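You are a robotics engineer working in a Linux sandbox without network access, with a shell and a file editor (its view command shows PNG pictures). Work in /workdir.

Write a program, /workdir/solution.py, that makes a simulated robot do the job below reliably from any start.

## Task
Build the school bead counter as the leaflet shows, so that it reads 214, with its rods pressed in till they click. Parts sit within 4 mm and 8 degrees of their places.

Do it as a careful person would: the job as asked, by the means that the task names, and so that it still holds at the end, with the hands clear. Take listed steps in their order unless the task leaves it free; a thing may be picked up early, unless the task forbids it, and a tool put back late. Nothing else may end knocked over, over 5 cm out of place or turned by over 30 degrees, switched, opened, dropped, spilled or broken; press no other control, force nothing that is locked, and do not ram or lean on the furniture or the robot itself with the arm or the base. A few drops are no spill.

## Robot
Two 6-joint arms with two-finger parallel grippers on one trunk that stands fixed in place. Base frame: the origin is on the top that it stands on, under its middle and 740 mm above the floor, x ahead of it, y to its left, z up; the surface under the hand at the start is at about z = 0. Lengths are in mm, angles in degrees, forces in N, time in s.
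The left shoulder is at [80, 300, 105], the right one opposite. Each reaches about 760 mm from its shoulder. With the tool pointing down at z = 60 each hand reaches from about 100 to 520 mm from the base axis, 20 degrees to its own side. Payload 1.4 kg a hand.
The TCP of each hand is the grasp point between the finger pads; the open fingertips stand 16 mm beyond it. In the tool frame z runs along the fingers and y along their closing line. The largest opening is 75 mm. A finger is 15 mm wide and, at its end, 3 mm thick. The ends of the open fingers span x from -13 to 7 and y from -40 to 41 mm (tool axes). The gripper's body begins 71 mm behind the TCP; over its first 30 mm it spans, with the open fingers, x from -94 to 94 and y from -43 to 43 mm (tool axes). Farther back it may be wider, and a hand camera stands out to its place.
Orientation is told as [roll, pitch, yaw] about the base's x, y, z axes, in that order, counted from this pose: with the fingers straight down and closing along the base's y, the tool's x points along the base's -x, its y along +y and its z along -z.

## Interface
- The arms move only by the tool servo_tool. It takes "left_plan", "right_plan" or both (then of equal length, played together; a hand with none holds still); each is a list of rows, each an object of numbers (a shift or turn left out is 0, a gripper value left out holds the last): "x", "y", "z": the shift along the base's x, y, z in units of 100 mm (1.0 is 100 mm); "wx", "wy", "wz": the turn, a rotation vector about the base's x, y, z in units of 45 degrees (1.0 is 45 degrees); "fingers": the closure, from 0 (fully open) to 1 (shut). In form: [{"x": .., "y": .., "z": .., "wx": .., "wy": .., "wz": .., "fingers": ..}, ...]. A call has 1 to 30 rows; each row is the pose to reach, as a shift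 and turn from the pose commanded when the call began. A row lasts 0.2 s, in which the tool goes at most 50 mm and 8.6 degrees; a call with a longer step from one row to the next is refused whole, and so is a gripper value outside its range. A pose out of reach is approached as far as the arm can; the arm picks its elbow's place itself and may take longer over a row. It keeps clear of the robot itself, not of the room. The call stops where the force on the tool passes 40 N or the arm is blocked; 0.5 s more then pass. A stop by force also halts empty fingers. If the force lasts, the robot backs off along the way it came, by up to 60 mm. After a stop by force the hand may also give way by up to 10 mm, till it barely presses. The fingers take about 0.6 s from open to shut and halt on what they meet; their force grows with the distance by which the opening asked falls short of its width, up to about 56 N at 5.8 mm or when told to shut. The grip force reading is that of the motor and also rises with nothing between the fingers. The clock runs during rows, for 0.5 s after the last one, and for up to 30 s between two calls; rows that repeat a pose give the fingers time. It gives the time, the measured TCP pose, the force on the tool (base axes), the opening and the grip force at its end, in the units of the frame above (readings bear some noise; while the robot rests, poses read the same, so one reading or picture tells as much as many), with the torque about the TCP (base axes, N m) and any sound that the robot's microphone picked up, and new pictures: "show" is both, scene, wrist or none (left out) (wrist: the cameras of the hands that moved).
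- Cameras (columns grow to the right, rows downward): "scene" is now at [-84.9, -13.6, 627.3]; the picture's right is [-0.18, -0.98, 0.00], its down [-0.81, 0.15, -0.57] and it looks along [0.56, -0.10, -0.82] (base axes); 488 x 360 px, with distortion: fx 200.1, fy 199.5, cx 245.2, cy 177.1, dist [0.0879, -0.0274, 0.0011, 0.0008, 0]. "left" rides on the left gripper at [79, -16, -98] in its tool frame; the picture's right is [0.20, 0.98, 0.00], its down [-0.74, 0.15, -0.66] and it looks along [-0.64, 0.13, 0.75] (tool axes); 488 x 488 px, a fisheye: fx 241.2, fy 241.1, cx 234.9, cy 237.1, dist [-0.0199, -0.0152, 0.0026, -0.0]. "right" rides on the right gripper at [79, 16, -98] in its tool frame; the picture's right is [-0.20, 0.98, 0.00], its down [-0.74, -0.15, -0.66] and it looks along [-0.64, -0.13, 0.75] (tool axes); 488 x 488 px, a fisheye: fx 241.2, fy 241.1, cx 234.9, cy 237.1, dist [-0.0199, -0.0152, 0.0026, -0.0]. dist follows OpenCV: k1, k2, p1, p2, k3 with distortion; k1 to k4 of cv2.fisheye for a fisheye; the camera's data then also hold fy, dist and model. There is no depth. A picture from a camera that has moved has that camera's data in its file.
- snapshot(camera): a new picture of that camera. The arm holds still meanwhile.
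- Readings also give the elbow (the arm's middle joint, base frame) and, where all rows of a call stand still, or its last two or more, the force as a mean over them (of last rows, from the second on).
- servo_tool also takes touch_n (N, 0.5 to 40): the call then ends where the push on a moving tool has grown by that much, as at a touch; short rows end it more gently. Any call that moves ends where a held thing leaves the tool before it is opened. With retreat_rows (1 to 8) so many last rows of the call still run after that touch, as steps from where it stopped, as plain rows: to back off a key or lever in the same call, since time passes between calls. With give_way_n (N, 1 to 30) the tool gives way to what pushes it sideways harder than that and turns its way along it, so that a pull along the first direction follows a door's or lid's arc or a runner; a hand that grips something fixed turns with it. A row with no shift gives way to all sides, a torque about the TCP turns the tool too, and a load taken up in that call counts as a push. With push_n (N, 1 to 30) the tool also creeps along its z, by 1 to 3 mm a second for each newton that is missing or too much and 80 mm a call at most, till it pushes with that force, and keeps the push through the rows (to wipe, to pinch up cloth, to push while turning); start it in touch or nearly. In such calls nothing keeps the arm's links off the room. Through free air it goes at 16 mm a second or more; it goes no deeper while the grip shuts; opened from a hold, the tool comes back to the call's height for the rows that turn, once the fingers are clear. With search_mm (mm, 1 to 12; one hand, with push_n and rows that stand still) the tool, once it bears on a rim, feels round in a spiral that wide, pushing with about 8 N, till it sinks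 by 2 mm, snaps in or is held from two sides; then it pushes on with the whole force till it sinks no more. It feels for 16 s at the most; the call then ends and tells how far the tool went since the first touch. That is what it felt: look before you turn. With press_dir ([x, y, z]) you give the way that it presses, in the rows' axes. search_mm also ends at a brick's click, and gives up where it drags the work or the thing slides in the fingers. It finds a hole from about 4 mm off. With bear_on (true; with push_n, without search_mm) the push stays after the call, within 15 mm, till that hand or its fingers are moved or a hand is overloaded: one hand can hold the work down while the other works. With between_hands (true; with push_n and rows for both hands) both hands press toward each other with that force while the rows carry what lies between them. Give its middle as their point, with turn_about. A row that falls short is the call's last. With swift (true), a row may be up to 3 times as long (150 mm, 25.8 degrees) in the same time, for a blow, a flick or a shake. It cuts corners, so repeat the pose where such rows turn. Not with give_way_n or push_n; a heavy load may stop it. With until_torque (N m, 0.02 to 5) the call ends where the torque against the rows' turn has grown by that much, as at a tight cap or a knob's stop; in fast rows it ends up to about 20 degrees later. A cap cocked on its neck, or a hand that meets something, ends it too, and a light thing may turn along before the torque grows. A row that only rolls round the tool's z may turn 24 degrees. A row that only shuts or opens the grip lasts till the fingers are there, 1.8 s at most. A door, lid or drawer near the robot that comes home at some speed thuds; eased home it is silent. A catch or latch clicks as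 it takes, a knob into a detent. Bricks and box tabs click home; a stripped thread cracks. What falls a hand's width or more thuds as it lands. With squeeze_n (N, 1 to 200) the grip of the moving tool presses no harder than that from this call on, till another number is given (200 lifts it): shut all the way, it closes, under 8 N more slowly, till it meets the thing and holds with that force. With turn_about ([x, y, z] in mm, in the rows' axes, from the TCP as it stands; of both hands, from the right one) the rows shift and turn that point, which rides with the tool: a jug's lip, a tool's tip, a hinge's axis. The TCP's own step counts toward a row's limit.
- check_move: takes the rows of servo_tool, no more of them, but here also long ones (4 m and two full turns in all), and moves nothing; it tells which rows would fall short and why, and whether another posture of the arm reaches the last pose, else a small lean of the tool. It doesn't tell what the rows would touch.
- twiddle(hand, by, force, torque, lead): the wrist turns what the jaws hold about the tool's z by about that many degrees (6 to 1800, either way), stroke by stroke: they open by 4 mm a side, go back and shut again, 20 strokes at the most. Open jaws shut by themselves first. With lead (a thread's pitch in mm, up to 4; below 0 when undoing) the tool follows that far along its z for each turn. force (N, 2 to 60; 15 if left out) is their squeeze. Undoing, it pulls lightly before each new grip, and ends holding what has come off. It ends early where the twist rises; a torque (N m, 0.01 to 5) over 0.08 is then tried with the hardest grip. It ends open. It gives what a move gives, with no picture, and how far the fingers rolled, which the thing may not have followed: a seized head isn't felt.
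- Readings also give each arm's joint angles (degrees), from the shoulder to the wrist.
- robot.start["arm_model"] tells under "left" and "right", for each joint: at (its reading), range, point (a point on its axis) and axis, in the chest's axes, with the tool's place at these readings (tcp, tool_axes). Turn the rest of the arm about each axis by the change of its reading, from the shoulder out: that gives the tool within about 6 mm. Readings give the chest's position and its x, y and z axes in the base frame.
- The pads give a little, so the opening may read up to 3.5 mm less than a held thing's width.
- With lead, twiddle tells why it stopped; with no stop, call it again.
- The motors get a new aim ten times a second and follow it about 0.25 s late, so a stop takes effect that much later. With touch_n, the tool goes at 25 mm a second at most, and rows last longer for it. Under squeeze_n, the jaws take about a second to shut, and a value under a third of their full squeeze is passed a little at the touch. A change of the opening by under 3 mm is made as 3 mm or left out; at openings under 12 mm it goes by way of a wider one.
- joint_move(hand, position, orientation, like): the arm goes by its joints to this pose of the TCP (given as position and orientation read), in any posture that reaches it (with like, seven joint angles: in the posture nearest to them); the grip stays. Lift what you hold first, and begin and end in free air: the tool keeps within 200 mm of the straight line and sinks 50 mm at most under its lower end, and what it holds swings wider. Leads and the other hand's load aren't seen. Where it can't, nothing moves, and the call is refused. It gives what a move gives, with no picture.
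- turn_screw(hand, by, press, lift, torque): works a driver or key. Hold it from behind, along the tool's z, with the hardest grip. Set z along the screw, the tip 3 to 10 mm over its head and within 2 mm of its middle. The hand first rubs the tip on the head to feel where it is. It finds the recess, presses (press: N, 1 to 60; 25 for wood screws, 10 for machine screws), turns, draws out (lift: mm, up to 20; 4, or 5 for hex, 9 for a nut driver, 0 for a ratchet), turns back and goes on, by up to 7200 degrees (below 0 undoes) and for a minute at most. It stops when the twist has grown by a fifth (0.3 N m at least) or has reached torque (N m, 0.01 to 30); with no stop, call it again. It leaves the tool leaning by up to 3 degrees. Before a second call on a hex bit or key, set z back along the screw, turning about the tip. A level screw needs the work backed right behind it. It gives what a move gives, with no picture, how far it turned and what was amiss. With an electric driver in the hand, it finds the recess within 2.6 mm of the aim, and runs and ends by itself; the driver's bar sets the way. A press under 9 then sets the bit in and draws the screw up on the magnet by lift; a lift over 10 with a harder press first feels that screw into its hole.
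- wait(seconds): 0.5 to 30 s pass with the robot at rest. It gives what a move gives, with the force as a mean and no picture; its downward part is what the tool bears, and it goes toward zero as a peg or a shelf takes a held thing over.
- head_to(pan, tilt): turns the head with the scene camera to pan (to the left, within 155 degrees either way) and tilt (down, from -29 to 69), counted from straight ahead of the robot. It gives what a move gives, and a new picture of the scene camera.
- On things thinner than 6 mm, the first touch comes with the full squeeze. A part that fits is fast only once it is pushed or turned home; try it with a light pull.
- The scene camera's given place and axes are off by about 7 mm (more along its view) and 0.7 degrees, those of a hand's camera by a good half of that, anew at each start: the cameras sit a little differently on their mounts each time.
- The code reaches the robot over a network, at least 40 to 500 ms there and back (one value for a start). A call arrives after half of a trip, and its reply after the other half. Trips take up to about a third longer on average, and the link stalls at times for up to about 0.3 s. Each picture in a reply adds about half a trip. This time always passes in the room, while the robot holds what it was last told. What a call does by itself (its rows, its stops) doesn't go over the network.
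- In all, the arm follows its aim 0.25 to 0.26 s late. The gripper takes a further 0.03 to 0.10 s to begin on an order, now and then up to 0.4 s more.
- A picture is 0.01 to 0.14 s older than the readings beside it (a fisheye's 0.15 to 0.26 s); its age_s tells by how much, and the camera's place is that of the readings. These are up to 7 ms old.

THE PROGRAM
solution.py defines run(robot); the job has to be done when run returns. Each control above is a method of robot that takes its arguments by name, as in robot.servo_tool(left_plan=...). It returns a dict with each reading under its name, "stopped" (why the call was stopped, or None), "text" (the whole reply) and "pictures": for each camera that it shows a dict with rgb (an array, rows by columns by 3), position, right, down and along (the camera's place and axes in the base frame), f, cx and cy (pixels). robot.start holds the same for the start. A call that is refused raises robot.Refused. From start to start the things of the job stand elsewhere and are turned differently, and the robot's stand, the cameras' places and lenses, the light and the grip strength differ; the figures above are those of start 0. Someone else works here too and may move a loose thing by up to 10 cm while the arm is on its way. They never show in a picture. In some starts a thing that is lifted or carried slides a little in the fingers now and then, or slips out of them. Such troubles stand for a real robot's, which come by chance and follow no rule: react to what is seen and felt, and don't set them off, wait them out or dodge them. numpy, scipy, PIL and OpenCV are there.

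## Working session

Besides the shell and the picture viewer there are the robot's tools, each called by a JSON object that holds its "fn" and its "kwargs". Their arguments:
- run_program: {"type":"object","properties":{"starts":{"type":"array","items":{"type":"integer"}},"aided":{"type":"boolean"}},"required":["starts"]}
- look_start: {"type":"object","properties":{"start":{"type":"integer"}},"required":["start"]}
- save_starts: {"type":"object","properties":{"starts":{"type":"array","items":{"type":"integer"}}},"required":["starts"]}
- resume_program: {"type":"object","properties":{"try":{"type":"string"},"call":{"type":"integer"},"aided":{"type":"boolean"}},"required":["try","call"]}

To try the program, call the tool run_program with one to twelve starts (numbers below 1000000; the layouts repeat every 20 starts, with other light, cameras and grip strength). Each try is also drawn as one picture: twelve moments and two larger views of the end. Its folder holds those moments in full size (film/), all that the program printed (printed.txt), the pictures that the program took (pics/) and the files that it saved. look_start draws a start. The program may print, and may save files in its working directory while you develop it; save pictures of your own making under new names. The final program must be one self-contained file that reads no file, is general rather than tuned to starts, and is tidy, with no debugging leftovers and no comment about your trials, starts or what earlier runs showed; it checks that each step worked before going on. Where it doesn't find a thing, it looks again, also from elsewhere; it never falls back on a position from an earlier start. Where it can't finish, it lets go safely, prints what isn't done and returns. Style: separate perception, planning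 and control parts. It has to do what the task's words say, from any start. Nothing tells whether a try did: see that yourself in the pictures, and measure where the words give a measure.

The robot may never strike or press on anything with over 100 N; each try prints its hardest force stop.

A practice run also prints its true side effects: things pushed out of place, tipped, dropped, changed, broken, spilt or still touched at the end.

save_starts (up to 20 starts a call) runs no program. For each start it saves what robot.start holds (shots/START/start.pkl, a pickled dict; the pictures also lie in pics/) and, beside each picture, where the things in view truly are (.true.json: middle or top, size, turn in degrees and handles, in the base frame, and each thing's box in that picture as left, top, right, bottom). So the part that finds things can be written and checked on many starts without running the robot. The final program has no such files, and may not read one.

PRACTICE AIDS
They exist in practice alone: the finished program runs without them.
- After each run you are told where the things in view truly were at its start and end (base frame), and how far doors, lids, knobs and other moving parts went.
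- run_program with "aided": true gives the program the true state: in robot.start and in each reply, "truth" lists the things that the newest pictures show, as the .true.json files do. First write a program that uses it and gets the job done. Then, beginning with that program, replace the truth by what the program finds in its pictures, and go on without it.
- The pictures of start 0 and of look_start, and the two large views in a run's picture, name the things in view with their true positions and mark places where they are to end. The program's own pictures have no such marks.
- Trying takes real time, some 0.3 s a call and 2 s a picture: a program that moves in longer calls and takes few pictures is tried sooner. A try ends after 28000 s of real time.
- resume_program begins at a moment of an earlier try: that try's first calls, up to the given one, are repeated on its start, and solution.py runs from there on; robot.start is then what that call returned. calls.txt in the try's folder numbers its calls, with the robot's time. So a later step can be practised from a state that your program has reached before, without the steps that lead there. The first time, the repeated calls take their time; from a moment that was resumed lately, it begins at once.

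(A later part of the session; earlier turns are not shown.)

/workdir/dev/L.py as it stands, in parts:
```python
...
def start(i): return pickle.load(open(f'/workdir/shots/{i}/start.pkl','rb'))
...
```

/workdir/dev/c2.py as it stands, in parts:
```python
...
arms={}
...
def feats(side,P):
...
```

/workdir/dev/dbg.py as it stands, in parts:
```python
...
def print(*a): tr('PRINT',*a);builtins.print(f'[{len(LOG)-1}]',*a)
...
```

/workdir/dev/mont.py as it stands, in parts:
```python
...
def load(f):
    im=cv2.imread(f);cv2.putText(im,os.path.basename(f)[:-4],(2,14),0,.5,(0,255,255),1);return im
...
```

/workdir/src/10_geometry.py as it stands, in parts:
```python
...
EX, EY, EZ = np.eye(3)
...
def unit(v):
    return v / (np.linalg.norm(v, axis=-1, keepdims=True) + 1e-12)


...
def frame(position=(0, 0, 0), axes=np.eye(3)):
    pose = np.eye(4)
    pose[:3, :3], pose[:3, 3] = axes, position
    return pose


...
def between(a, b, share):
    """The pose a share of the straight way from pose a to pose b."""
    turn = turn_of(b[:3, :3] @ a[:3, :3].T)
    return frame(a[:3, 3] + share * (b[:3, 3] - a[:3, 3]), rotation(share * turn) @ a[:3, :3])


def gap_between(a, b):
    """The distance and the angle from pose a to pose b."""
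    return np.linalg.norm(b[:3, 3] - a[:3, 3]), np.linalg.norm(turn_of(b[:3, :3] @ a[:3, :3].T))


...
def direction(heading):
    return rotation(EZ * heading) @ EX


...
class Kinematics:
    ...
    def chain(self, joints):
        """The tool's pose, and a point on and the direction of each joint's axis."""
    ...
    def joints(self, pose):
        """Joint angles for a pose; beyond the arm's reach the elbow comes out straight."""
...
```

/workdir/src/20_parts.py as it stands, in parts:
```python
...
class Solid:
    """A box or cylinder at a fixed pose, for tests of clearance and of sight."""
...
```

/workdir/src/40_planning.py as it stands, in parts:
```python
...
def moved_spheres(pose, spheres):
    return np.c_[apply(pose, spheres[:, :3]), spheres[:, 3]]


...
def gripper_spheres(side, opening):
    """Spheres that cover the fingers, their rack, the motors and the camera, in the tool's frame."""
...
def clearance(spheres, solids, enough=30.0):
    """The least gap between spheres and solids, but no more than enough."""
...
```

{"fn": "run_program", "kwargs": {"starts": [0,1,2,3], "aided": true}}

```text
start 0: the program ran to its end; ended at 138 s after 501 calls; force stops 0; side effects: none; picture: runs/014_start0/film.png
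truly, at the start (base frame, mm): bead counter base middle [239.0, -201.0, 15.0], turned -23.0 degrees; red bead middle [119.0, 154.0, 7.0], turned -70.0 degrees; red bead middle [185.0, 2.0, 11.0], turned -90.0 degrees; yellow bead middle [200.0, 182.0, 7.0], turned 8.0 degrees; green bead middle [257.0, 179.0, 7.0], turned -72.0 degrees; green bead middle [176.0, 101.0, 11.0], turned 90.0 degrees; green bead middle [241.0, 26.0, 11.0], turned -90.0 degrees; green bead middle [241.0, -22.0, 11.0], turned -90.0 degrees; blue top rail middle [188.0, -428.0, 13.0], turned -88.0 degrees; wooden counter rod middle [258.0, -370.0, 81.0], turned -88.0 degrees; wooden counter rod middle [260.0, -425.0, 81.0], turned -88.0 degrees; wooden counter rod middle [262.0, -480.0, 81.0], turned -88.0 degrees; blue shorts middle [282.0, -709.0, 32.0], its own corners (two of the hem, then the upper outer ends) [[246.0, -748.0, 1.0], [362.0, -722.0, 1.0], [316.0, -674.0, 4.0], [284.0, -651.0, 1.0]], the middle of its top edge [311.0, -605.0, 20.0], 23% lying open; teal t-shirt middle [277.0, 320.0, 36.0], its own corners (two of the hem, then the upper outer ends) [[277.0, 239.0, 2.0], [266.0, 313.0, 1.0], [371.0, 368.0, 1.0], [194.0, 265.0, 1.0]], the middle of its top edge [291.0, 403.0, 5.0], 19% lying open; white rod tray middle [220.0, -427.0, 15.0], turned -88.0 degrees; sealed plug carton middle [578.0, 425.0, 45.0], turned -84.0 degrees
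truly, at the end (base frame, mm): bead counter base middle [239.0, -201.0, 15.0], turned -23.0 degrees; red bead middle [119.0, 154.0, 7.0], turned -70.0 degrees; red bead middle [185.0, 2.0, 11.0], turned -90.0 degrees; yellow bead middle [200.0, 182.0, 7.0], turned 8.0 degrees; green bead middle [257.0, 179.0, 7.0], turned -72.0 degrees; green bead middle [176.0, 101.0, 11.0], turned 90.0 degrees; green bead middle [241.0, 26.0, 11.0], turned -90.0 degrees; green bead middle [241.0, -22.0, 11.0], turned -90.0 degrees; blue top rail middle [188.0, -428.0, 13.0], turned -88.0 degrees; wooden counter rod middle [258.0, -370.0, 81.0], turned -88.0 degrees; wooden counter rod middle [260.0, -425.0, 81.0], turned -88.0 degrees; wooden counter rod middle [262.0, -480.0, 81.0], turned -88.0 degrees; blue shorts middle [282.0, -709.0, 32.0], its own corners (two of the hem, then the upper outer ends) [[246.0, -748.0, 1.0], [362.0, -722.0, 1.0], [316.0, -674.0, 4.0], [284.0, -651.0, 1.0]], the middle of its top edge [311.0, -605.0, 20.0], 23% lying open; teal t-shirt middle [277.0, 320.0, 36.0], its own corners (two of the hem, then the upper outer ends) [[277.0, 239.0, 2.0], [266.0, 313.0, 1.0], [371.0, 368.0, 1.0], [194.0, 265.0, 1.0]], the middle of its top edge [291.0, 403.0, 5.0], 19% lying open; white rod tray middle [220.0, -427.0, 15.0], turned -88.0 degrees; sealed plug carton middle [578.0, 425.0, 45.0], turned -84.0 degrees
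left hand would fall short: row 16, 17 (row 16: the arm would meet the robot's body; short by 6.0 mm and 0.0 degrees; no clear posture reaches the last pose from here) left hand would fall short: row 15, 16, 17 (row 15: the arm would meet the robot's body; short by 8.0 mm and 0.0 degrees; no clear posture reaches the last pose from here)

start 1: the program ran to its end; ended at 68 s after 501 calls; force stops 0; side effects: none; picture: runs/014_start1/film.png
truly, at the start (base frame, mm): bead counter base middle [291.0, -162.0, 15.0], turned -124.0 degrees; red bead middle [307.0, 227.0, 7.0], turned -118.0 degrees; red bead middle [311.0, 72.0, 11.0], turned 0.0 degrees; yellow bead middle [263.0, 72.0, 11.0], turned 0.0 degrees; green bead middle [183.0, 232.0, 7.0], turned -27.0 degrees; green bead middle [239.0, 128.0, 11.0], turned 0.0 degrees; green bead middle [287.0, 128.0, 11.0], turned 0.0 degrees; green bead middle [335.0, 128.0, 11.0], turned 0.0 degrees; blue top rail middle [241.0, -390.0, 13.0], turned -90.0 degrees; wooden counter rod middle [313.0, -335.0, 81.0], turned -90.0 degrees; wooden counter rod middle [313.0, -390.0, 81.0], turned -90.0 degrees; wooden counter rod middle [313.0, -445.0, 81.0], turned -90.0 degrees; teal t-shirt middle [327.0, 369.0, 37.0], its own corners (two of the hem, then the upper outer ends) [[327.0, 289.0, 2.0], [316.0, 363.0, 1.0], [421.0, 418.0, 1.0], [244.0, 315.0, 1.0]], the middle of its top edge [341.0, 453.0, 5.0], 19% lying open; white rod tray middle [273.0, -390.0, 15.0], turned -90.0 degrees; white bead tray middle [263.0, 100.0, 7.0], turned 0.0 degrees; bead counter leaflet middle [562.0, -51.0, 133.0], turned -80.0 degrees
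truly, at the end (base frame, mm): bead counter base middle [291.0, -162.0, 15.0], turned -124.0 degrees; red bead middle [307.0, 227.0, 7.0], turned -118.0 degrees; red bead middle [311.0, 72.0, 11.0], turned 0.0 degrees; yellow bead middle [263.0, 72.0, 11.0], turned 0.0 degrees; green bead middle [183.0, 232.0, 7.0], turned -27.0 degrees; green bead middle [239.0, 128.0, 11.0], turned 0.0 degrees; green bead middle [287.0, 128.0, 11.0], turned 0.0 degrees; green bead middle [335.0, 128.0, 11.0], turned 0.0 degrees; blue top rail middle [241.0, -390.0, 13.0], turned -90.0 degrees; wooden counter rod middle [313.0, -335.0, 81.0], turned -90.0 degrees; wooden counter rod middle [313.0, -390.0, 81.0], turned -90.0 degrees; wooden counter rod middle [313.0, -445.0, 81.0], turned -90.0 degrees; white rod tray middle [273.0, -390.0, 15.0], turned -90.0 degrees; teal t-shirt middle [327.0, 369.0, 37.0], its own corners (two of the hem, then the upper outer ends) [[327.0, 289.0, 2.0], [316.0, 363.0, 1.0], [421.0, 418.0, 1.0], [244.0, 315.0, 1.0]], the middle of its top edge [341.0, 453.0, 5.0], 19% lying open; bead counter leaflet middle [562.0, -51.0, 133.0], turned -80.0 degrees; white bead tray middle [263.0, 100.0, 7.0], turned 0.0 degrees
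left hand would fall short: row 17 (row 17: the arm would meet the robot's body; short by 7.0 mm and 0.0 degrees; no clear posture reaches the last pose from here; it does with the tool turned by [12.0, 7.0, -4.0] degrees about the base axes) left hand would fall short: row 13, 14, 15, 16, 17 (row 13: the arm would meet the robot's body; short by 9.0 mm and 0.0 degrees; no clear posture reaches the last pose from here; it does with the tool turned by [-5.0, 30.0, 0.0] degrees about the base axes)

start 2: the program ran to its end; ended at 76 s after 501 calls; force stops 0; side effects: none; picture: runs/014_start2/film.png
truly, at the start (base frame, mm): bead counter base middle [191.0, -39.0, 15.0], turned 133.0 degrees; red bead middle [228.0, 276.0, 11.0], turned 29.0 degrees; red bead middle [235.0, 152.0, 11.0], turned -90.0 degrees; yellow bead middle [235.0, 200.0, 11.0], turned -90.0 degrees; green bead middle [169.0, 202.0, 7.0], turned -153.0 degrees; green bead middle [290.0, 244.0, 11.0], turned 81.0 degrees; green bead middle [291.0, 176.0, 11.0], turned -90.0 degrees; green bead middle [291.0, 128.0, 11.0], turned -90.0 degrees; blue top rail middle [241.0, -290.0, 13.0], turned -90.0 degrees; wooden counter rod middle [313.0, -235.0, 81.0], turned -90.0 degrees; wooden counter rod middle [313.0, -290.0, 81.0], turned -88.0 degrees; wooden counter rod middle [313.0, -345.0, 81.0], turned -90.0 degrees; white rod tray middle [273.0, -290.0, 15.0], turned -90.0 degrees; white bead tray middle [263.0, 200.0, 7.0], turned -90.0 degrees; teal t-shirt middle [327.0, 469.0, 37.0], its own corners (two of the hem, then the upper outer ends) [[327.0, 389.0, 2.0], [316.0, 463.0, 1.0], [421.0, 518.0, 1.0], [244.0, 415.0, 1.0]], the middle of its top edge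 [341.0, 553.0, 5.0], 19% lying open; blue shorts middle [332.0, -559.0, 32.0], its own corners (two of the hem, then the upper outer ends) [[296.0, -598.0, 1.0], [412.0, -572.0, 1.0], [366.0, -524.0, 4.0], [334.0, -501.0, 1.0]], the middle of its top edge [361.0, -455.0, 20.0], 23% lying open
truly, at the end (base frame, mm): bead counter base middle [191.0, -39.0, 15.0], turned 133.0 degrees; red bead middle [228.0, 276.0, 11.0], turned 29.0 degrees; red bead middle [235.0, 152.0, 11.0], turned -90.0 degrees; yellow bead middle [235.0, 200.0, 11.0], turned -90.0 degrees; green bead middle [169.0, 202.0, 7.0], turned -153.0 degrees; green bead middle [290.0, 244.0, 11.0], turned 81.0 degrees; green bead middle [291.0, 176.0, 11.0], turned -90.0 degrees; green bead middle [291.0, 128.0, 11.0], turned -90.0 degrees; blue top rail middle [241.0, -290.0, 13.0], turned -90.0 degrees; wooden counter rod middle [313.0, -235.0, 81.0], turned -90.0 degrees; wooden counter rod middle [313.0, -290.0, 81.0], turned -88.0 degrees; wooden counter rod middle [313.0, -345.0, 81.0], turned -90.0 degrees; white rod tray middle [273.0, -290.0, 15.0], turned -90.0 degrees; teal t-shirt middle [327.0, 469.0, 37.0], its own corners (two of the hem, then the upper outer ends) [[327.0, 389.0, 2.0], [316.0, 463.0, 1.0], [421.0, 518.0, 1.0], [244.0, 415.0, 1.0]], the middle of its top edge [341.0, 553.0, 5.0], 19% lying open; white bead tray middle [263.0, 200.0, 7.0], turned -90.0 degrees; blue shorts middle [332.0, -559.0, 32.0], its own corners (two of the hem, then the upper outer ends) [[296.0, -598.0, 1.0], [412.0, -572.0, 1.0], [366.0, -524.0, 4.0], [334.0, -501.0, 1.0]], the middle of its top edge [361.0, -455.0, 20.0], 23% lying open
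left hand would fall short: row 14, 15, 16, 17 (row 14: the arm would meet the robot's body; short by 4.0 mm and 0.0 degrees; no clear posture reaches the last pose from here) left hand would fall short: row 15, 16, 17 (row 15: the arm would meet the robot's body; short by 9.0 mm and 0.0 degrees; no clear posture reaches the last pose from here; it does with the tool turned by [-11.0, 27.0, 5.0] degrees about the base axes)

start 3: the program ran to its end; ended at 123 s after 501 calls; force stops 0; side effects: none; picture: runs/014_start3/film.png
truly, at the start (base frame, mm): bead counter base middle [234.0, -47.0, 15.0], turned 178.0 degrees; red bead middle [117.0, 221.0, 7.0], turned 39.0 degrees; red bead middle [185.0, 152.0, 11.0], turned -90.0 degrees; yellow bead middle [185.0, 200.0, 11.0], turned -90.0 degrees; green bead middle [194.0, 332.0, 7.0], turned 145.0 degrees; green bead middle [183.0, 261.0, 11.0], turned -167.0 degrees; green bead middle [241.0, 176.0, 11.0], turned -90.0 degrees; green bead middle [241.0, 128.0, 11.0], turned -90.0 degrees; blue top rail middle [194.0, -264.0, 13.0], turned 73.0 degrees; wooden counter rod middle [260.0, -224.0, 81.0], turned -86.0 degrees; wooden counter rod middle [264.0, -279.0, 81.0], turned -86.0 degrees; wooden counter rod middle [268.0, -334.0, 81.0], turned -86.0 degrees; white rod tray middle [224.0, -282.0, 15.0], turned -86.0 degrees; teal t-shirt middle [277.0, 469.0, 37.0], its own corners (two of the hem, then the upper outer ends) [[277.0, 389.0, 2.0], [266.0, 463.0, 1.0], [371.0, 518.0, 1.0], [194.0, 415.0, 1.0]], the middle of its top edge [291.0, 553.0, 5.0], 19% lying open; bead counter leaflet middle [519.0, 90.0, 133.0], turned -83.0 degrees; white bead tray middle [213.0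, 200.0, 7.0], turned -90.0 degrees
truly, at the end (base frame, mm): bead counter base middle [234.0, -47.0, 15.0], turned 178.0 degrees; red bead middle [117.0, 221.0, 7.0], turned 39.0 degrees; red bead middle [185.0, 152.0, 11.0], turned -90.0 degrees; yellow bead middle [185.0, 200.0, 11.0], turned -90.0 degrees; green bead middle [194.0, 332.0, 7.0], turned 145.0 degrees; green bead middle [183.0, 261.0, 11.0], turned -167.0 degrees; green bead middle [241.0, 176.0, 11.0], turned -90.0 degrees; green bead middle [241.0, 128.0, 11.0], turned -90.0 degrees; blue top rail middle [194.0, -264.0, 13.0], turned 73.0 degrees; wooden counter rod middle [260.0, -224.0, 81.0], turned -86.0 degrees; wooden counter rod middle [264.0, -279.0, 81.0], turned -86.0 degrees; wooden counter rod middle [268.0, -334.0, 81.0], turned -86.0 degrees; white rod tray middle [224.0, -282.0, 15.0], turned -86.0 degrees; bead counter leaflet middle [519.0, 90.0, 133.0], turned -83.0 degrees; teal t-shirt middle [277.0, 469.0, 37.0], its own corners (two of the hem, then the upper outer ends) [[277.0, 389.0, 2.0], [266.0, 463.0, 1.0], [371.0, 518.0, 1.0], [194.0, 415.0, 1.0]], the middle of its top edge [291.0, 553.0, 5.0], 19% lying open; white bead tray middle [213.0, 200.0, 7.0], turned -90.0 degrees
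left hand would fall short: row 9, 10, 11, 12, 13, 14, 15, 16, 17 (row 9: the arm would meet the robot's body; short by 7.0 mm and 0.0 degrees; no clear posture reaches the last pose from here) left hand would fall short: row 12, 13, 14, 15, 16, 17 (row 12: the arm would meet the robot's body; short by 4.0 mm and 0.0 degrees; no clear posture reaches the last pose from here)
```

```bash
cd /workdir/dev; cat > c3.py <<'EOF'
from c2 import *
import re
Bd=[];Fr=[]
for f in sorted(glob.glob('/workdir/runs/014_*/guard.pkl')):
    foot,out=pickle.load(open(f,'rb'))
    for route,t in out:
        m=re.search(r"row (\d+): the arm would meet (.*?); short by ([\d.]+) mm and ([\d.]+) deg",t)
        if m:
            i=int(m[1])-1
            if i>=6:
                d=gap_between(route[i-1],route[i])[0];Bd.append(between(route[i-1],route[i],max(0,1-float(m[3])/d)));Fr+=route[5:i:2]
        elif 'short' not in t: Fr+=route[5::2]+route[-1:]
pickle.dump((Bd,Fr),open('/tmp/guard.pkl','wb'));print(len(Bd),len(Fr))
import collections
X=[feats('left',P) for P in Bd]
keys=list(X[0][1]);M=np.array([[o[k] for k in keys] for j,o in X])
best=M.argmin(1)
for k,c in collections.Counter(best).most_common(): print(keys[k],c,np.percentile(M[best==k,k],[0,10,25,50,75,90,100]))
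MF=np.array([[o[k] for k in keys] for j,o in (feats('left',P) for P in Fr[::3])])
print('free minima',{k:round(np.percentile(MF[:,i],0.2)) for i,k in enumerate(keys)})
EOF
python3 c3.py; python3 -c "
import pickle;s=pickle.load(open('/workdir/shots/0/start.pkl','rb'));print(s['arm_model']['left']);print([k for k in s])"
```

```text
1423 7673
fing-f1 530 [-5.  8. 13. 20. 26. 31. 71.]
cam-f1 302 [-33. -21. -14.  -8.  -1.  11.  43.]
cam-up 235 [-19. -17. -14. -11.  -3.  12.  39.]
fing-up 78 [17. 22. 24. 28. 29. 35. 47.]
motor-f1 72 [-22. -12.   2.  13.  21.  26.  38.]
wrist-f1 45 [-25. -21. -10.   6.  18.  27.  36.]
wr-pole 41 [-84. -58. -15.   9.  23.  37.  51.]
arm-f1 36 [-31. -21. -10.  -3.  11.  22.  27.]
rack-f1 29 [ 8. 15. 18. 20. 28. 32. 43.]
cam-pole 23 [-59.  -7.  11.  17.  34.  41.  45.]
fore-pole 14 [-85. -59. -41.  17.  25.  29.  46.]
rack-up 5 [31. 31. 32. 33. 33. 36. 38.]
fing-pole 5 [27. 29. 30. 44. 45. 47. 49.]
wr-f1 4 [-21. -14.  -3.  12.  24.  30.  34.]
rack-pole 2 [ 0.  5. 13. 26. 38. 46. 51.]
wrist-pole 1 [14. 14. 14. 14. 14. 14. 14.]
arm-up 1 [10. 10. 10. 10. 10. 10. 10.]
free minima {'fing-pole': -18, 'fing-f0': 28, 'fing-f1': 3, 'fing-up': 15, 'rack-pole': -22, 'rack-f0': 46, 'rack-f1': 9, 'rack-up': 22, 'motor-pole': -38, 'motor-f0': 61, 'motor-f1': -3, 'motor-up': 13, 'arm-pole': 5, 'arm-f0': 51, 'arm-f1': -11, 'arm-up': 2, 'wr-pole': -73, 'wr-f0': 76, 'wr-f1': 13, 'wr-up': 29, 'cam-pole': -18, 'cam-f0': 32, 'cam-f1': -21, 'cam-up': -14, 'fore-pole': -50, 'fore-f0': 125, 'fore-f1': 27, 'wrist-pole': -50, 'wrist-f0': 76, 'wrist-f1': -10, 'wrist-up': 9}
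{'at': [0.37, 25.68, 0.0, 76.22, 78.94, 89.54, 0.31], 'range': [[-148.0, 173.0], [-88.0, 118.0], [0.0, 0.0], [2.0, 175.0], [-88.0, 88.0], [2.0, 178.0], [-118.0, 118.0]], 'point': [[60.0, 300.0, -40.9], [80.0, 299.8, 0.0], [80.0, 299.8, 0.0], [194.4, 299.1, 238.0], [446.5, 297.5, 246.2], [484.9, 297.2, 171.6], [444.9, 297.2, 136.9]], 'axis': [[0.0, 0.0, -1.0], [0.0065, 1.0, 0.0], [0.0, 0.0, 0.0], [0.0065, 1.0, 0.0], [0.0065, 1.0, 0.0], [0.9999, -0.0065, -0.0146], [0.0146, 0.0079, 0.9999]], 'slides': [False, False, False, False, False, False, False], 'tcp': [399.0, 296.2, 6.5], 'tool_axes': [[-0.9999, 0.0011, 0.0146], [0.001, 1.0, -0.008], [-0.0146, -0.0079, -0.9999]]}
['stopped', 'text', 'time_s', 'left_position', 'left_orientation', 'left_contact_force', 'left_torque', 'left_grip_width', 'left_finger_force', 'left_joint angles', 'left_elbow', 'right_position', 'right_orientation', 'right_contact_force', 'right_torque', 'right_grip_width', 'right_finger_force', 'right_joint angles', 'right_elbow', 'chest position', 'chest axes', 'head pan, tilt', 'pictures', 'arm_model']
```

```bash
cd /workdir/dev; cat > c4.py <<'EOF'
from c2 import *
from scipy.optimize import least_squares
np.set_printoptions(precision=1)
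Bd,Fr=pickle.load(open('/tmp/guard.pkl','rb'));K=arms['left'].kinematics
def pre(Ps):
    T=np.array(Ps);pts=np.array([K.chain(K.joints(P))[1] for P in Ps]);J=np.array([K.joints(P) for P in Ps])
    k=(J[:,0]>-65);return T[k],pts[k],J[k]
DB,DF=pre(Bd),pre(Fr[::2]);print(len(DB[0]),len(DF[0]))
def seg(p,a,b):
    ab=b-a;t=np.clip(np.sum((p-a)*ab,-1)/np.sum(ab*ab,-1),0,1);return np.linalg.norm(p-a-t[...,None]*ab,axis=-1)
def dist(x,D,full=False):
    T,pts,J=D;S=x[8:].reshape(-1,4)
    C=np.einsum('nij,kj->nki',T[:,:3,:3],S[:,:3])+T[:,None,:3,3];R=S[:,3]
    out=direction(0)[None]*0+np.c_[np.cos(np.radians(J[:,0])),np.sin(np.radians(J[:,0])),0*J[:,0]]
    f=K.foot
    d0=seg(C,f+[0,0,-30.],f+[0,0,x[0]])-R-x[1]
    sh=pts[:,1]+out*x[2]+EZ*x[3]
    d1=np.linalg.norm(C-sh[:,None],axis=-1)-R-x[4]
    u=unit(pts[:,2]-pts[:,1]);d2=seg(C,(pts[:,1]+u*x[5])[:,None],pts[:,2][:,None])-R-x[6]
    d=np.stack([d0,d1,d2],-1)
    return d if full else d.min((1,2))
def res(x): return np.r_[dist(x,DB),np.minimum(dist(x,DF),0),0.02*(x-x0)]
x0=np.r_[60,45,0,0,50,30,36,0, 0,0,0,25, -10,0,-40,40, -60,0,-70,35, 0,0,-80,35, -44,0,-120,45, -44,0,-170,45, 86,-18,-112,20, -95,0,-172,40, -10,35,-20,15,-10,-35,-20,15].astype(float)
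best=None;g=np.random.default_rng(0)
for t in range(4):
    r=least_squares(res,x0+g.normal(size=len(x0))*6*(t>0),loss='soft_l1',f_scale=2,max_nfev=60)
    if best is None or r.cost<best.cost: best=r
    print(r.cost)
x=best.x;print(x[:8]);print(x[8:].reshape(-1,4));e=dist(x,DB);print(np.percentile(e,[1,5,25,50,75,95,99]),np.percentile(dist(x,DF),[0,.5,2,5]))
d=dist(x,DB,True);w=d.reshape(len(d),-1).argmin(1);print(np.bincount(w,minlength=d[0].size).reshape(-1,3))
EOF
time python3 c4.py
```

```text
1141 3248
7604.578892417305
7574.171786491355
7890.164076357408
8018.113291470482
[91.7 58.2  5.2 -4.2 45.  30.8 35.3  1.6]
[[  -0.9   38.5   -5.4    9.3]
 [ -23.9  -11.3  -33.    25.2]
 [ -60.6    0.4  -63.4   62.2]
 [  -1.9  -48.8  -58.5   16.3]
 [ -62.6   -0.3 -114.5   39.7]
 [ -58.8   -1.2 -252.3   86.2]
 [  83.8  -18.6 -108.6   19.2]
 [-155.9   30.4 -155.4   47.4]
 [  -8.2   46.5  -60.7   21.1]
 [  -4.6  -34.5  -13.2   14.7]]
[-8.3 -5.1 -1.9  0.2  3.1 18.1 33.1] [-13.5  -4.3  -1.8   1.4]
[[ 13 110   0]
 [  0   0   0]
 [  6 202   0]
 [  8 136   0]
 [  0   5   0]
 [  3   5   6]
 [ 30 117 182]
 [  1   0   0]
 [ 10 249   0]
 [  5  53   0]]
real	1m39.926s
user	1m50.394s
sys	0m4.015s
```

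```bash
cd /workdir/dev; cat > c5.py <<'EOF'
from c2 import *
Bd,Fr=pickle.load(open('/tmp/guard.pkl','rb'));K=arms['left'].kinematics
def f2(P):
    j=K.joints(P);G=moved_spheres(P,gripper_spheres('left',75));pts=K.chain(j)[1]
    sh=Solid(frame(K.foot+100*EZ),[55,55,50.],True)
    return j,clearance(G[:-1],[sh],200.),clearance(G[-1:],[sh],200.),pts
rows=[f2(P)+(P,) for P in Bd]
print(np.percentile([r[1] for r in rows if r[2]>15],[0,5,25,50,75,95,100]))
for j,a,b,pts,P in [r for r in rows if r[1]>30 and r[2]>15][:45]: print(P[:3,3],j,round(a),round(b),'knuckle',pts[3],'elbow',pts[2])
EOF
python3 c5.py
```

```text
[-22.  -4.   7.  14.  21.  50. 164.]
[116. 162.  34.] [-67.  -4. 132.  75.  14. 106.] 50 160 knuckle [150.  85. 264.] elbow [ 61. 297. 368.]
[129. 415.  23.] [ 43.  -2. 136.  65.  25.  60.] 52 66 knuckle [227. 457. 241.] elbow [ 68. 308. 369.]
[158. 247.  90.] [-35. -22. 132.  75.   3.  -6.] 49 27 knuckle [200. 203. 325.] elbow [ -6. 346. 349.]
[194. 317. 111.] [-26. -25. 131.  74.  28.   4.] 51 21 knuckle [205. 230. 332.] elbow [-22. 340. 344.]
[138. 166.  19.] [-71. -22. 146.  52.  -2. -59.] 41 46 knuckle [110. 151. 261.] elbow [ 35. 375. 350.]
[103. 183.  46.] [-56. -10. 135.  68.  -1.  41.] 35 54 knuckle [177. 127. 272.] elbow [ 45. 321. 365.]
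[143. 365.  75.] [ 54.  -7. 130.  77. -12.  -7.] 39 30 knuckle [191. 482. 282.] elbow [ 53. 290. 367.]
[112. 158.  29.] [-98. -23. 148.  59.  40.  84.] 32 73 knuckle [ 38. 150. 257.] elbow [ 72. 383. 348.]
[183. 309.  91.] [-23. -23. 134.  73.  18.  -7.] 46 20 knuckle [213. 235. 318.] elbow [-17. 333. 348.]
[195. 309.  88.] [-34.  -3. 131.  77.  32.   4.] 50 19 knuckle [256. 166. 266.] elbow [ 65. 296. 369.]
[127. 174.  38.] [-59. -14. 137.  64. -15. -59.] 46 43 knuckle [160. 132. 277.] elbow [ 38. 336. 362.]
[102.  42.  26.] [-84.  27.  99.  85.  19. 111.] 164 200 knuckle [ 97. -71. 244.] elbow [ 74. 161. 340.]
[128. 207.  74.] [-54. -15. 132.  72.  -1.  -3.] 39 18 knuckle [175. 142. 304.] elbow [ 30. 341. 359.]
[ 83. 191.  81.] [-81. -24. 134.  72.  -3. -17.] 38 16 knuckle [ 86. 139. 319.] elbow [ 46. 387. 346.]
[127. 175.  32.] [-75.  -4. 134.  74.  25. 101.] 44 131 knuckle [120.  80. 257.] elbow [ 60. 298. 368.]
[ 88. 134.  30.] [-66. -28. 148.  54.   0.  87.] 41 124 knuckle [117. 173. 269.] elbow [ 18. 394. 338.]
[ 77. 140.  44.] [-88. -21. 139.  65. -11. -98.] 43 114 knuckle [ 65. 130. 289.] elbow [ 58. 375. 351.]
[148. 129.  93.] [-96.  11. 120.  79.  32. -29.] 92 99 knuckle [ 29.   6. 249.] elbow [ 52. 229. 364.]
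[125. 411.  32.] [ 64.  -3. 134.  64.   2.  22.] 37 23 knuckle [161. 507. 253.] elbow [ 63. 305. 369.]
[119. 174.  25.] [-65.  -3. 134.  70.  15.  86.] 45 128 knuckle [156.  91. 253.] elbow [ 63. 294. 369.]
[164. 309.  90.] [ -3. -29. 134.  75.  -0. -20.] 33 22 knuckle [204. 293. 330.] elbow [-47. 305. 336.]
[ 98. 152.  18.] [-69.  -5. 136.  63. -21. -76.] 55 79 knuckle [142.  93. 252.] elbow [ 59. 301. 368.]
[ 78. 195. 103.] [-82. -30. 131.  76.   1.  -1.] 48 31 knuckle [ 80. 162. 344.] elbow [ 44. 411. 333.]
[162.  95.  58.] [ -91.  -40.  160.   31.   24. -105.] 34 117 knuckle [ 58. 207. 235.] elbow [ 63. 449. 308.]
[185. 317. 109.] [-36.  -3. 129.  84.  31.  -1.] 36 49 knuckle [255. 160. 271.] elbow [ 66. 296. 369.]
[211. 382.  61.] [ 85. -13. 153.  54. -47.  47.] 33 68 knuckle [ 75. 464. 213.] elbow [ 56. 261. 362.]
[113. 178.  21.] [-54.  -7. 139.  63.   3.  59.] 38 88 knuckle [182. 129. 250.] elbow [ 52. 311. 367.]
[ 84. 195.  65.] [-66. -12. 134.  73.  -3.  18.] 31 23 knuckle [144. 114. 287.] elbow [ 45. 334. 363.]
[ 73. 128.  30.] [-72. -30. 149.  51.   1.  81.] 46 116 knuckle [100. 174. 268.] elbow [ 26. 406. 334.]
[ 98. 201.  49.] [-45.   9. 131.  75. -19. -15.] 40 15 knuckle [247. 112. 218.] elbow [102. 257. 366.]
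[131. 233.  63.] [-46.   1. 130.  78.   7.  18.] 33 30 knuckle [233. 119. 252.] elbow [ 79. 281. 369.]
[68. 97. 79.] [-103.   -8.  124.   62.   14.  -17.] 77 37 knuckle [  9.  74. 311.] elbow [ 63. 314. 367.]
[126. 179.  53.] [-40.  -2. 131.  75.  -3.  69.] 39 124 knuckle [243. 146. 263.] elbow [ 68. 293. 369.]
[209. 381.  48.] [ 80.  -7. 150.  55. -41.  49.] 36 79 knuckle [ 91. 482. 209.] elbow [ 58. 288. 367.]
[141. 195.  24.] [-77.  15. 129.  69.  14. -21.] 52 33 knuckle [124.  27. 196.] elbow [ 80. 213. 360.]
[183. 204.  44.] [-82.  17. 133.  72.  29. -48.] 49 93 knuckle [ 97.  33. 174.] elbow [ 73. 204. 358.]
[115. 160.  38.] [-72. -10. 134.  69. -12. -86.] 49 102 knuckle [125.  99. 275.] elbow [ 52. 324. 365.]
[243. 279.  57.] [ -34.  -29.  146.   61.   16. -112.] 31 141 knuckle [173. 222. 278.] elbow [-29. 361. 336.]
[163. 284. 109.] [ -9. -32. 131.  77.  -2.  -9.] 44 34 knuckle [188. 279. 351.] elbow [-60. 320. 328.]
[146. 211.  31.] [-63.  13. 128.  72.   5. -27.] 41 38 knuckle [189.  52. 210.] elbow [ 96. 230. 362.]
[135.  64.  55.] [-77.   5. 116.  68.  22.  87.] 138 200 knuckle [122.  24. 297.] elbow [ 69. 260. 368.]
[204. 195.  35.] [-69. -23. 149.  51.  19. -77.] 46 87 knuckle [115. 160. 251.] elbow [ 30. 376. 349.]
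[230. 223.  36.] [-68.   2. 143.  61.  34. -84.] 41 135 knuckle [142.  96. 202.] elbow [ 71. 272. 369.]
[187. 288.  85.] [-32. -20. 134.  72.  18.  -7.] 43 17 knuckle [212. 205. 310.] elbow [  1. 336. 354.]
[124. 167.  36.] [-55.  -2. 131.  73.   7.  88.] 50 147 knuckle [196. 106. 262.] elbow [ 65. 293. 369.]
```

```bash
cd /workdir; sed -n 218,240p runs/013_start43/trace.txt | cut -c1-220; echo; sed -n 70,86p runs/013_start29/trace.txt | cut -c1-220; sed -n 74,92p runs/013_start23/trace.txt | cut -c1-200
```

```text
[373 583s] == threading a red bead
[381 594s] chosen NoneType None None [10.0] rejected 6
[387 594s] chosen NoneType None None [10.0] rejected 6
[396 594s] chosen Drag l [123. 228.  32.] L-17 d25 m18 22.1 [10.0] rejected 8
[396 594s] DRAG red bead left [122.9 228.   31.9] z [ -9.2  52.2 -84.8] x [-92.6  26.7  26.5] way [ -0. -75.   0.]
[400 626s] look B!64 B79 bt99 R85 Y99 G94 G93 | R [127.3 231.9   6.5] e[10.3 10.9 -0.5] sense 9.0
[401 628s] TEXT ["left hand out of reach, approached as far as the arm can: row 1 (row 1: the arm would meet the robot's body; short by 4.0 mm and 0.0 degrees)"]
[401 628s] PRINT threading a red bead: the left arm is held up
[412 640s] chosen Grip l [131. 232.  20.] L-25 d44 m26 47.3 [10.0] rejected 6
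[412 640s] PICK red bead l [131. 232.  20.] L-25 d44 m26 o 50
[415 648s] look B68 R99 Y99 G77 | R [127.  231.6   6.5] e[10.  10.6 -0.5] sense 9.0
[416 650s] TEXT ["left hand out of reach, approached as far as the arm can: row 2 (row 2: the arm would meet the robot's body; short by 14.0 mm and 0.0 degrees)"]
[416 650s] PRINT threading a red bead: the left arm is held up
[426 659s] chosen Grip l [131. 232.  20.] L-25 d44 m26 39.7 [10.0] rejected 6
[426 659s] PICK red bead l [131. 232.  20.] L-25 d44 m26 o 50
[429 667s] look B75 R99 Y99 G86 | R [127.  231.4   6.5] e[10.  10.4 -0.5] sense 9.0
[430 668s] TEXT ["left hand out of reach, approached as far as the arm can: row 1 (row 1: the arm would meet the robot's body; short by 11.0 mm and 0.0 degrees)"]
[430 668s] PRINT threading a red bead: the left arm is held up
[440 677s] chosen Grip l [131. 231.  20.] L-25 d44 m26 32.0 [10.0] rejected 6
[440 677s] PICK red bead l [131. 231.  20.] L-25 d44 m26 o 50
[443 685s] look B75 R99 Y99 G96 | R [126.8 231.4   6.5] e[ 9.8 10.4 -0.5] sense 9.0
[444 687s] TEXT ["left hand out of reach, approached as far as the arm can: row 1 (row 1: the arm would meet the robot's body; short by 12.0 mm and 0.0 degrees)"]
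[444 687s] PRINT threading a red bead: the left arm is held up

[132 216s] entered [  0.2   1.  -15.8]
[133 218s] push 0 rest [-0.9  0.6  1.2] F [ 0.3 -0.1  0.2] w 32.1
[137 223s] look B99/r93/r91/r90/R99 bt95 rt84/H99 RL99 G99 | R [199.7 -72.1  36.5] e[ 6.7 -5.1 -0.5] seat [-0.  -0.1 -0.   0.   0.   0. ] sense -9.0
[137 223s] == threading a red bead
[143 233s] chosen Grip r [137. 219.  18.] L40 d68 m23 60.4 [10.0] rejected 3
[143 233s] PICK red bead r [137. 219.  18.] L40 d68 m23 o 50
[147 244s] look bt99 R87 Y92 G88 G91 | R [128.7 224.    6.5] e[ 8.7 -3.  -0.5] sense -9.0
[153 251s] look bt99 R!0 R!0 Y69 G75 R87 | R [113.4 299.6   6.5] e[ 8.4 -2.4 -0.5] sense -9.0
[153 251s] PRINT threading a red bead: the red bead lies otherwise than planned
[155 256s] chosen NoneType None None [10.0] rejected 0
[155 256s] chosen NoneType None None [10.0] rejected 0
[157 277s] lag 9.3 0.9 [ 8.1 -0.6  4.4] F [-0.5  0.   0.3]
[160 277s] chosen NoneType None None [10.0] rejected 3
[160 277s] chosen NoneType None None [3.0] rejected 0
[160 277s] chosen NoneType None None [3.0] rejected 0
[163 277s] chosen NoneType None None [3.0] rejected 3
[163 277s] PRINT threading a red bead: there is no way to grip the red bead
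[119 179s] chosen NoneType None None [10.0] rejected 2
[121 179s] chosen NoneType None None [10.0] rejected 2
[131 202s] chosen Drag l [114. 230.  32.] L-17 d28 m17 21.9 [10.0] rejected 7
[131 202s] DRAG red bead left [114.2 230.   31.9] z [ -9.2  52.2 -84.8] x [-92.6  26.7  26.5] way [ -0. -75.   0.]
[135 213s] look B87/R56 bt99 R92 Y99 G95 | R [118.2 234.    6.5] e[ 1.2 13.  -0.5] sense 9.0
[136 215s] TEXT ["left hand out of reach, approached as far as the arm can: row 2 (row 2: the arm would meet the robot's body; short by 15.0 mm and 1.0 degrees)"]
[136 215s] PRINT threading a red bead: the left arm is held up
[142 226s] chosen NoneType None None [10.0] rejected 2
[144 226s] chosen NoneType None None [10.0] rejected 2
[153 226s] chosen Drag l [127. 235.  29.] L-0 d-46 m13 21.6 [10.0] rejected 8
[153 226s] DRAG red bead left [127.  235.   28.7] z [-69.5   0.  -71.9] x [ -0. 100.   0.] way [  -0. -100.    0.]
[156 252s] look bt99 R94 Y99 G94 G99 G99 | R [118.1 233.7   6.5] e[ 1.1 12.7 -0.5] sense 9.0
[159 256s] look bt99 R88 Y88 G98 G99 | R [118.  233.8   6.5] e[ 1.  12.8 -0.5] sense 9.0
[161 259s] push 2.0 rest [-0.4 -0.2  3.4] F [1.  0.  3.5] w 0.0
[162 260s] push 2.0 rest [-3.5  7.9  3.5] F [-0.4  0.8  0.3] w 0.0
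[163 262s] push 2.0 rest [-4.2  8.9  3.3] F [0.1 0.2 0.9] w 0.0
[164 264s] push 2.0 rest [-4.4  8.2  3.4] F [-0.1  1.5  0.9] w 0.0
[165 265s] push 2.0 rest [-4.2  8.4  3.9] F [-0.3  0.8  1.6] w 0.0
[166 267s] push 2.0 rest [-3.8  8.5  3.8] F [-1.   0.6  2. ] w 0.0
```

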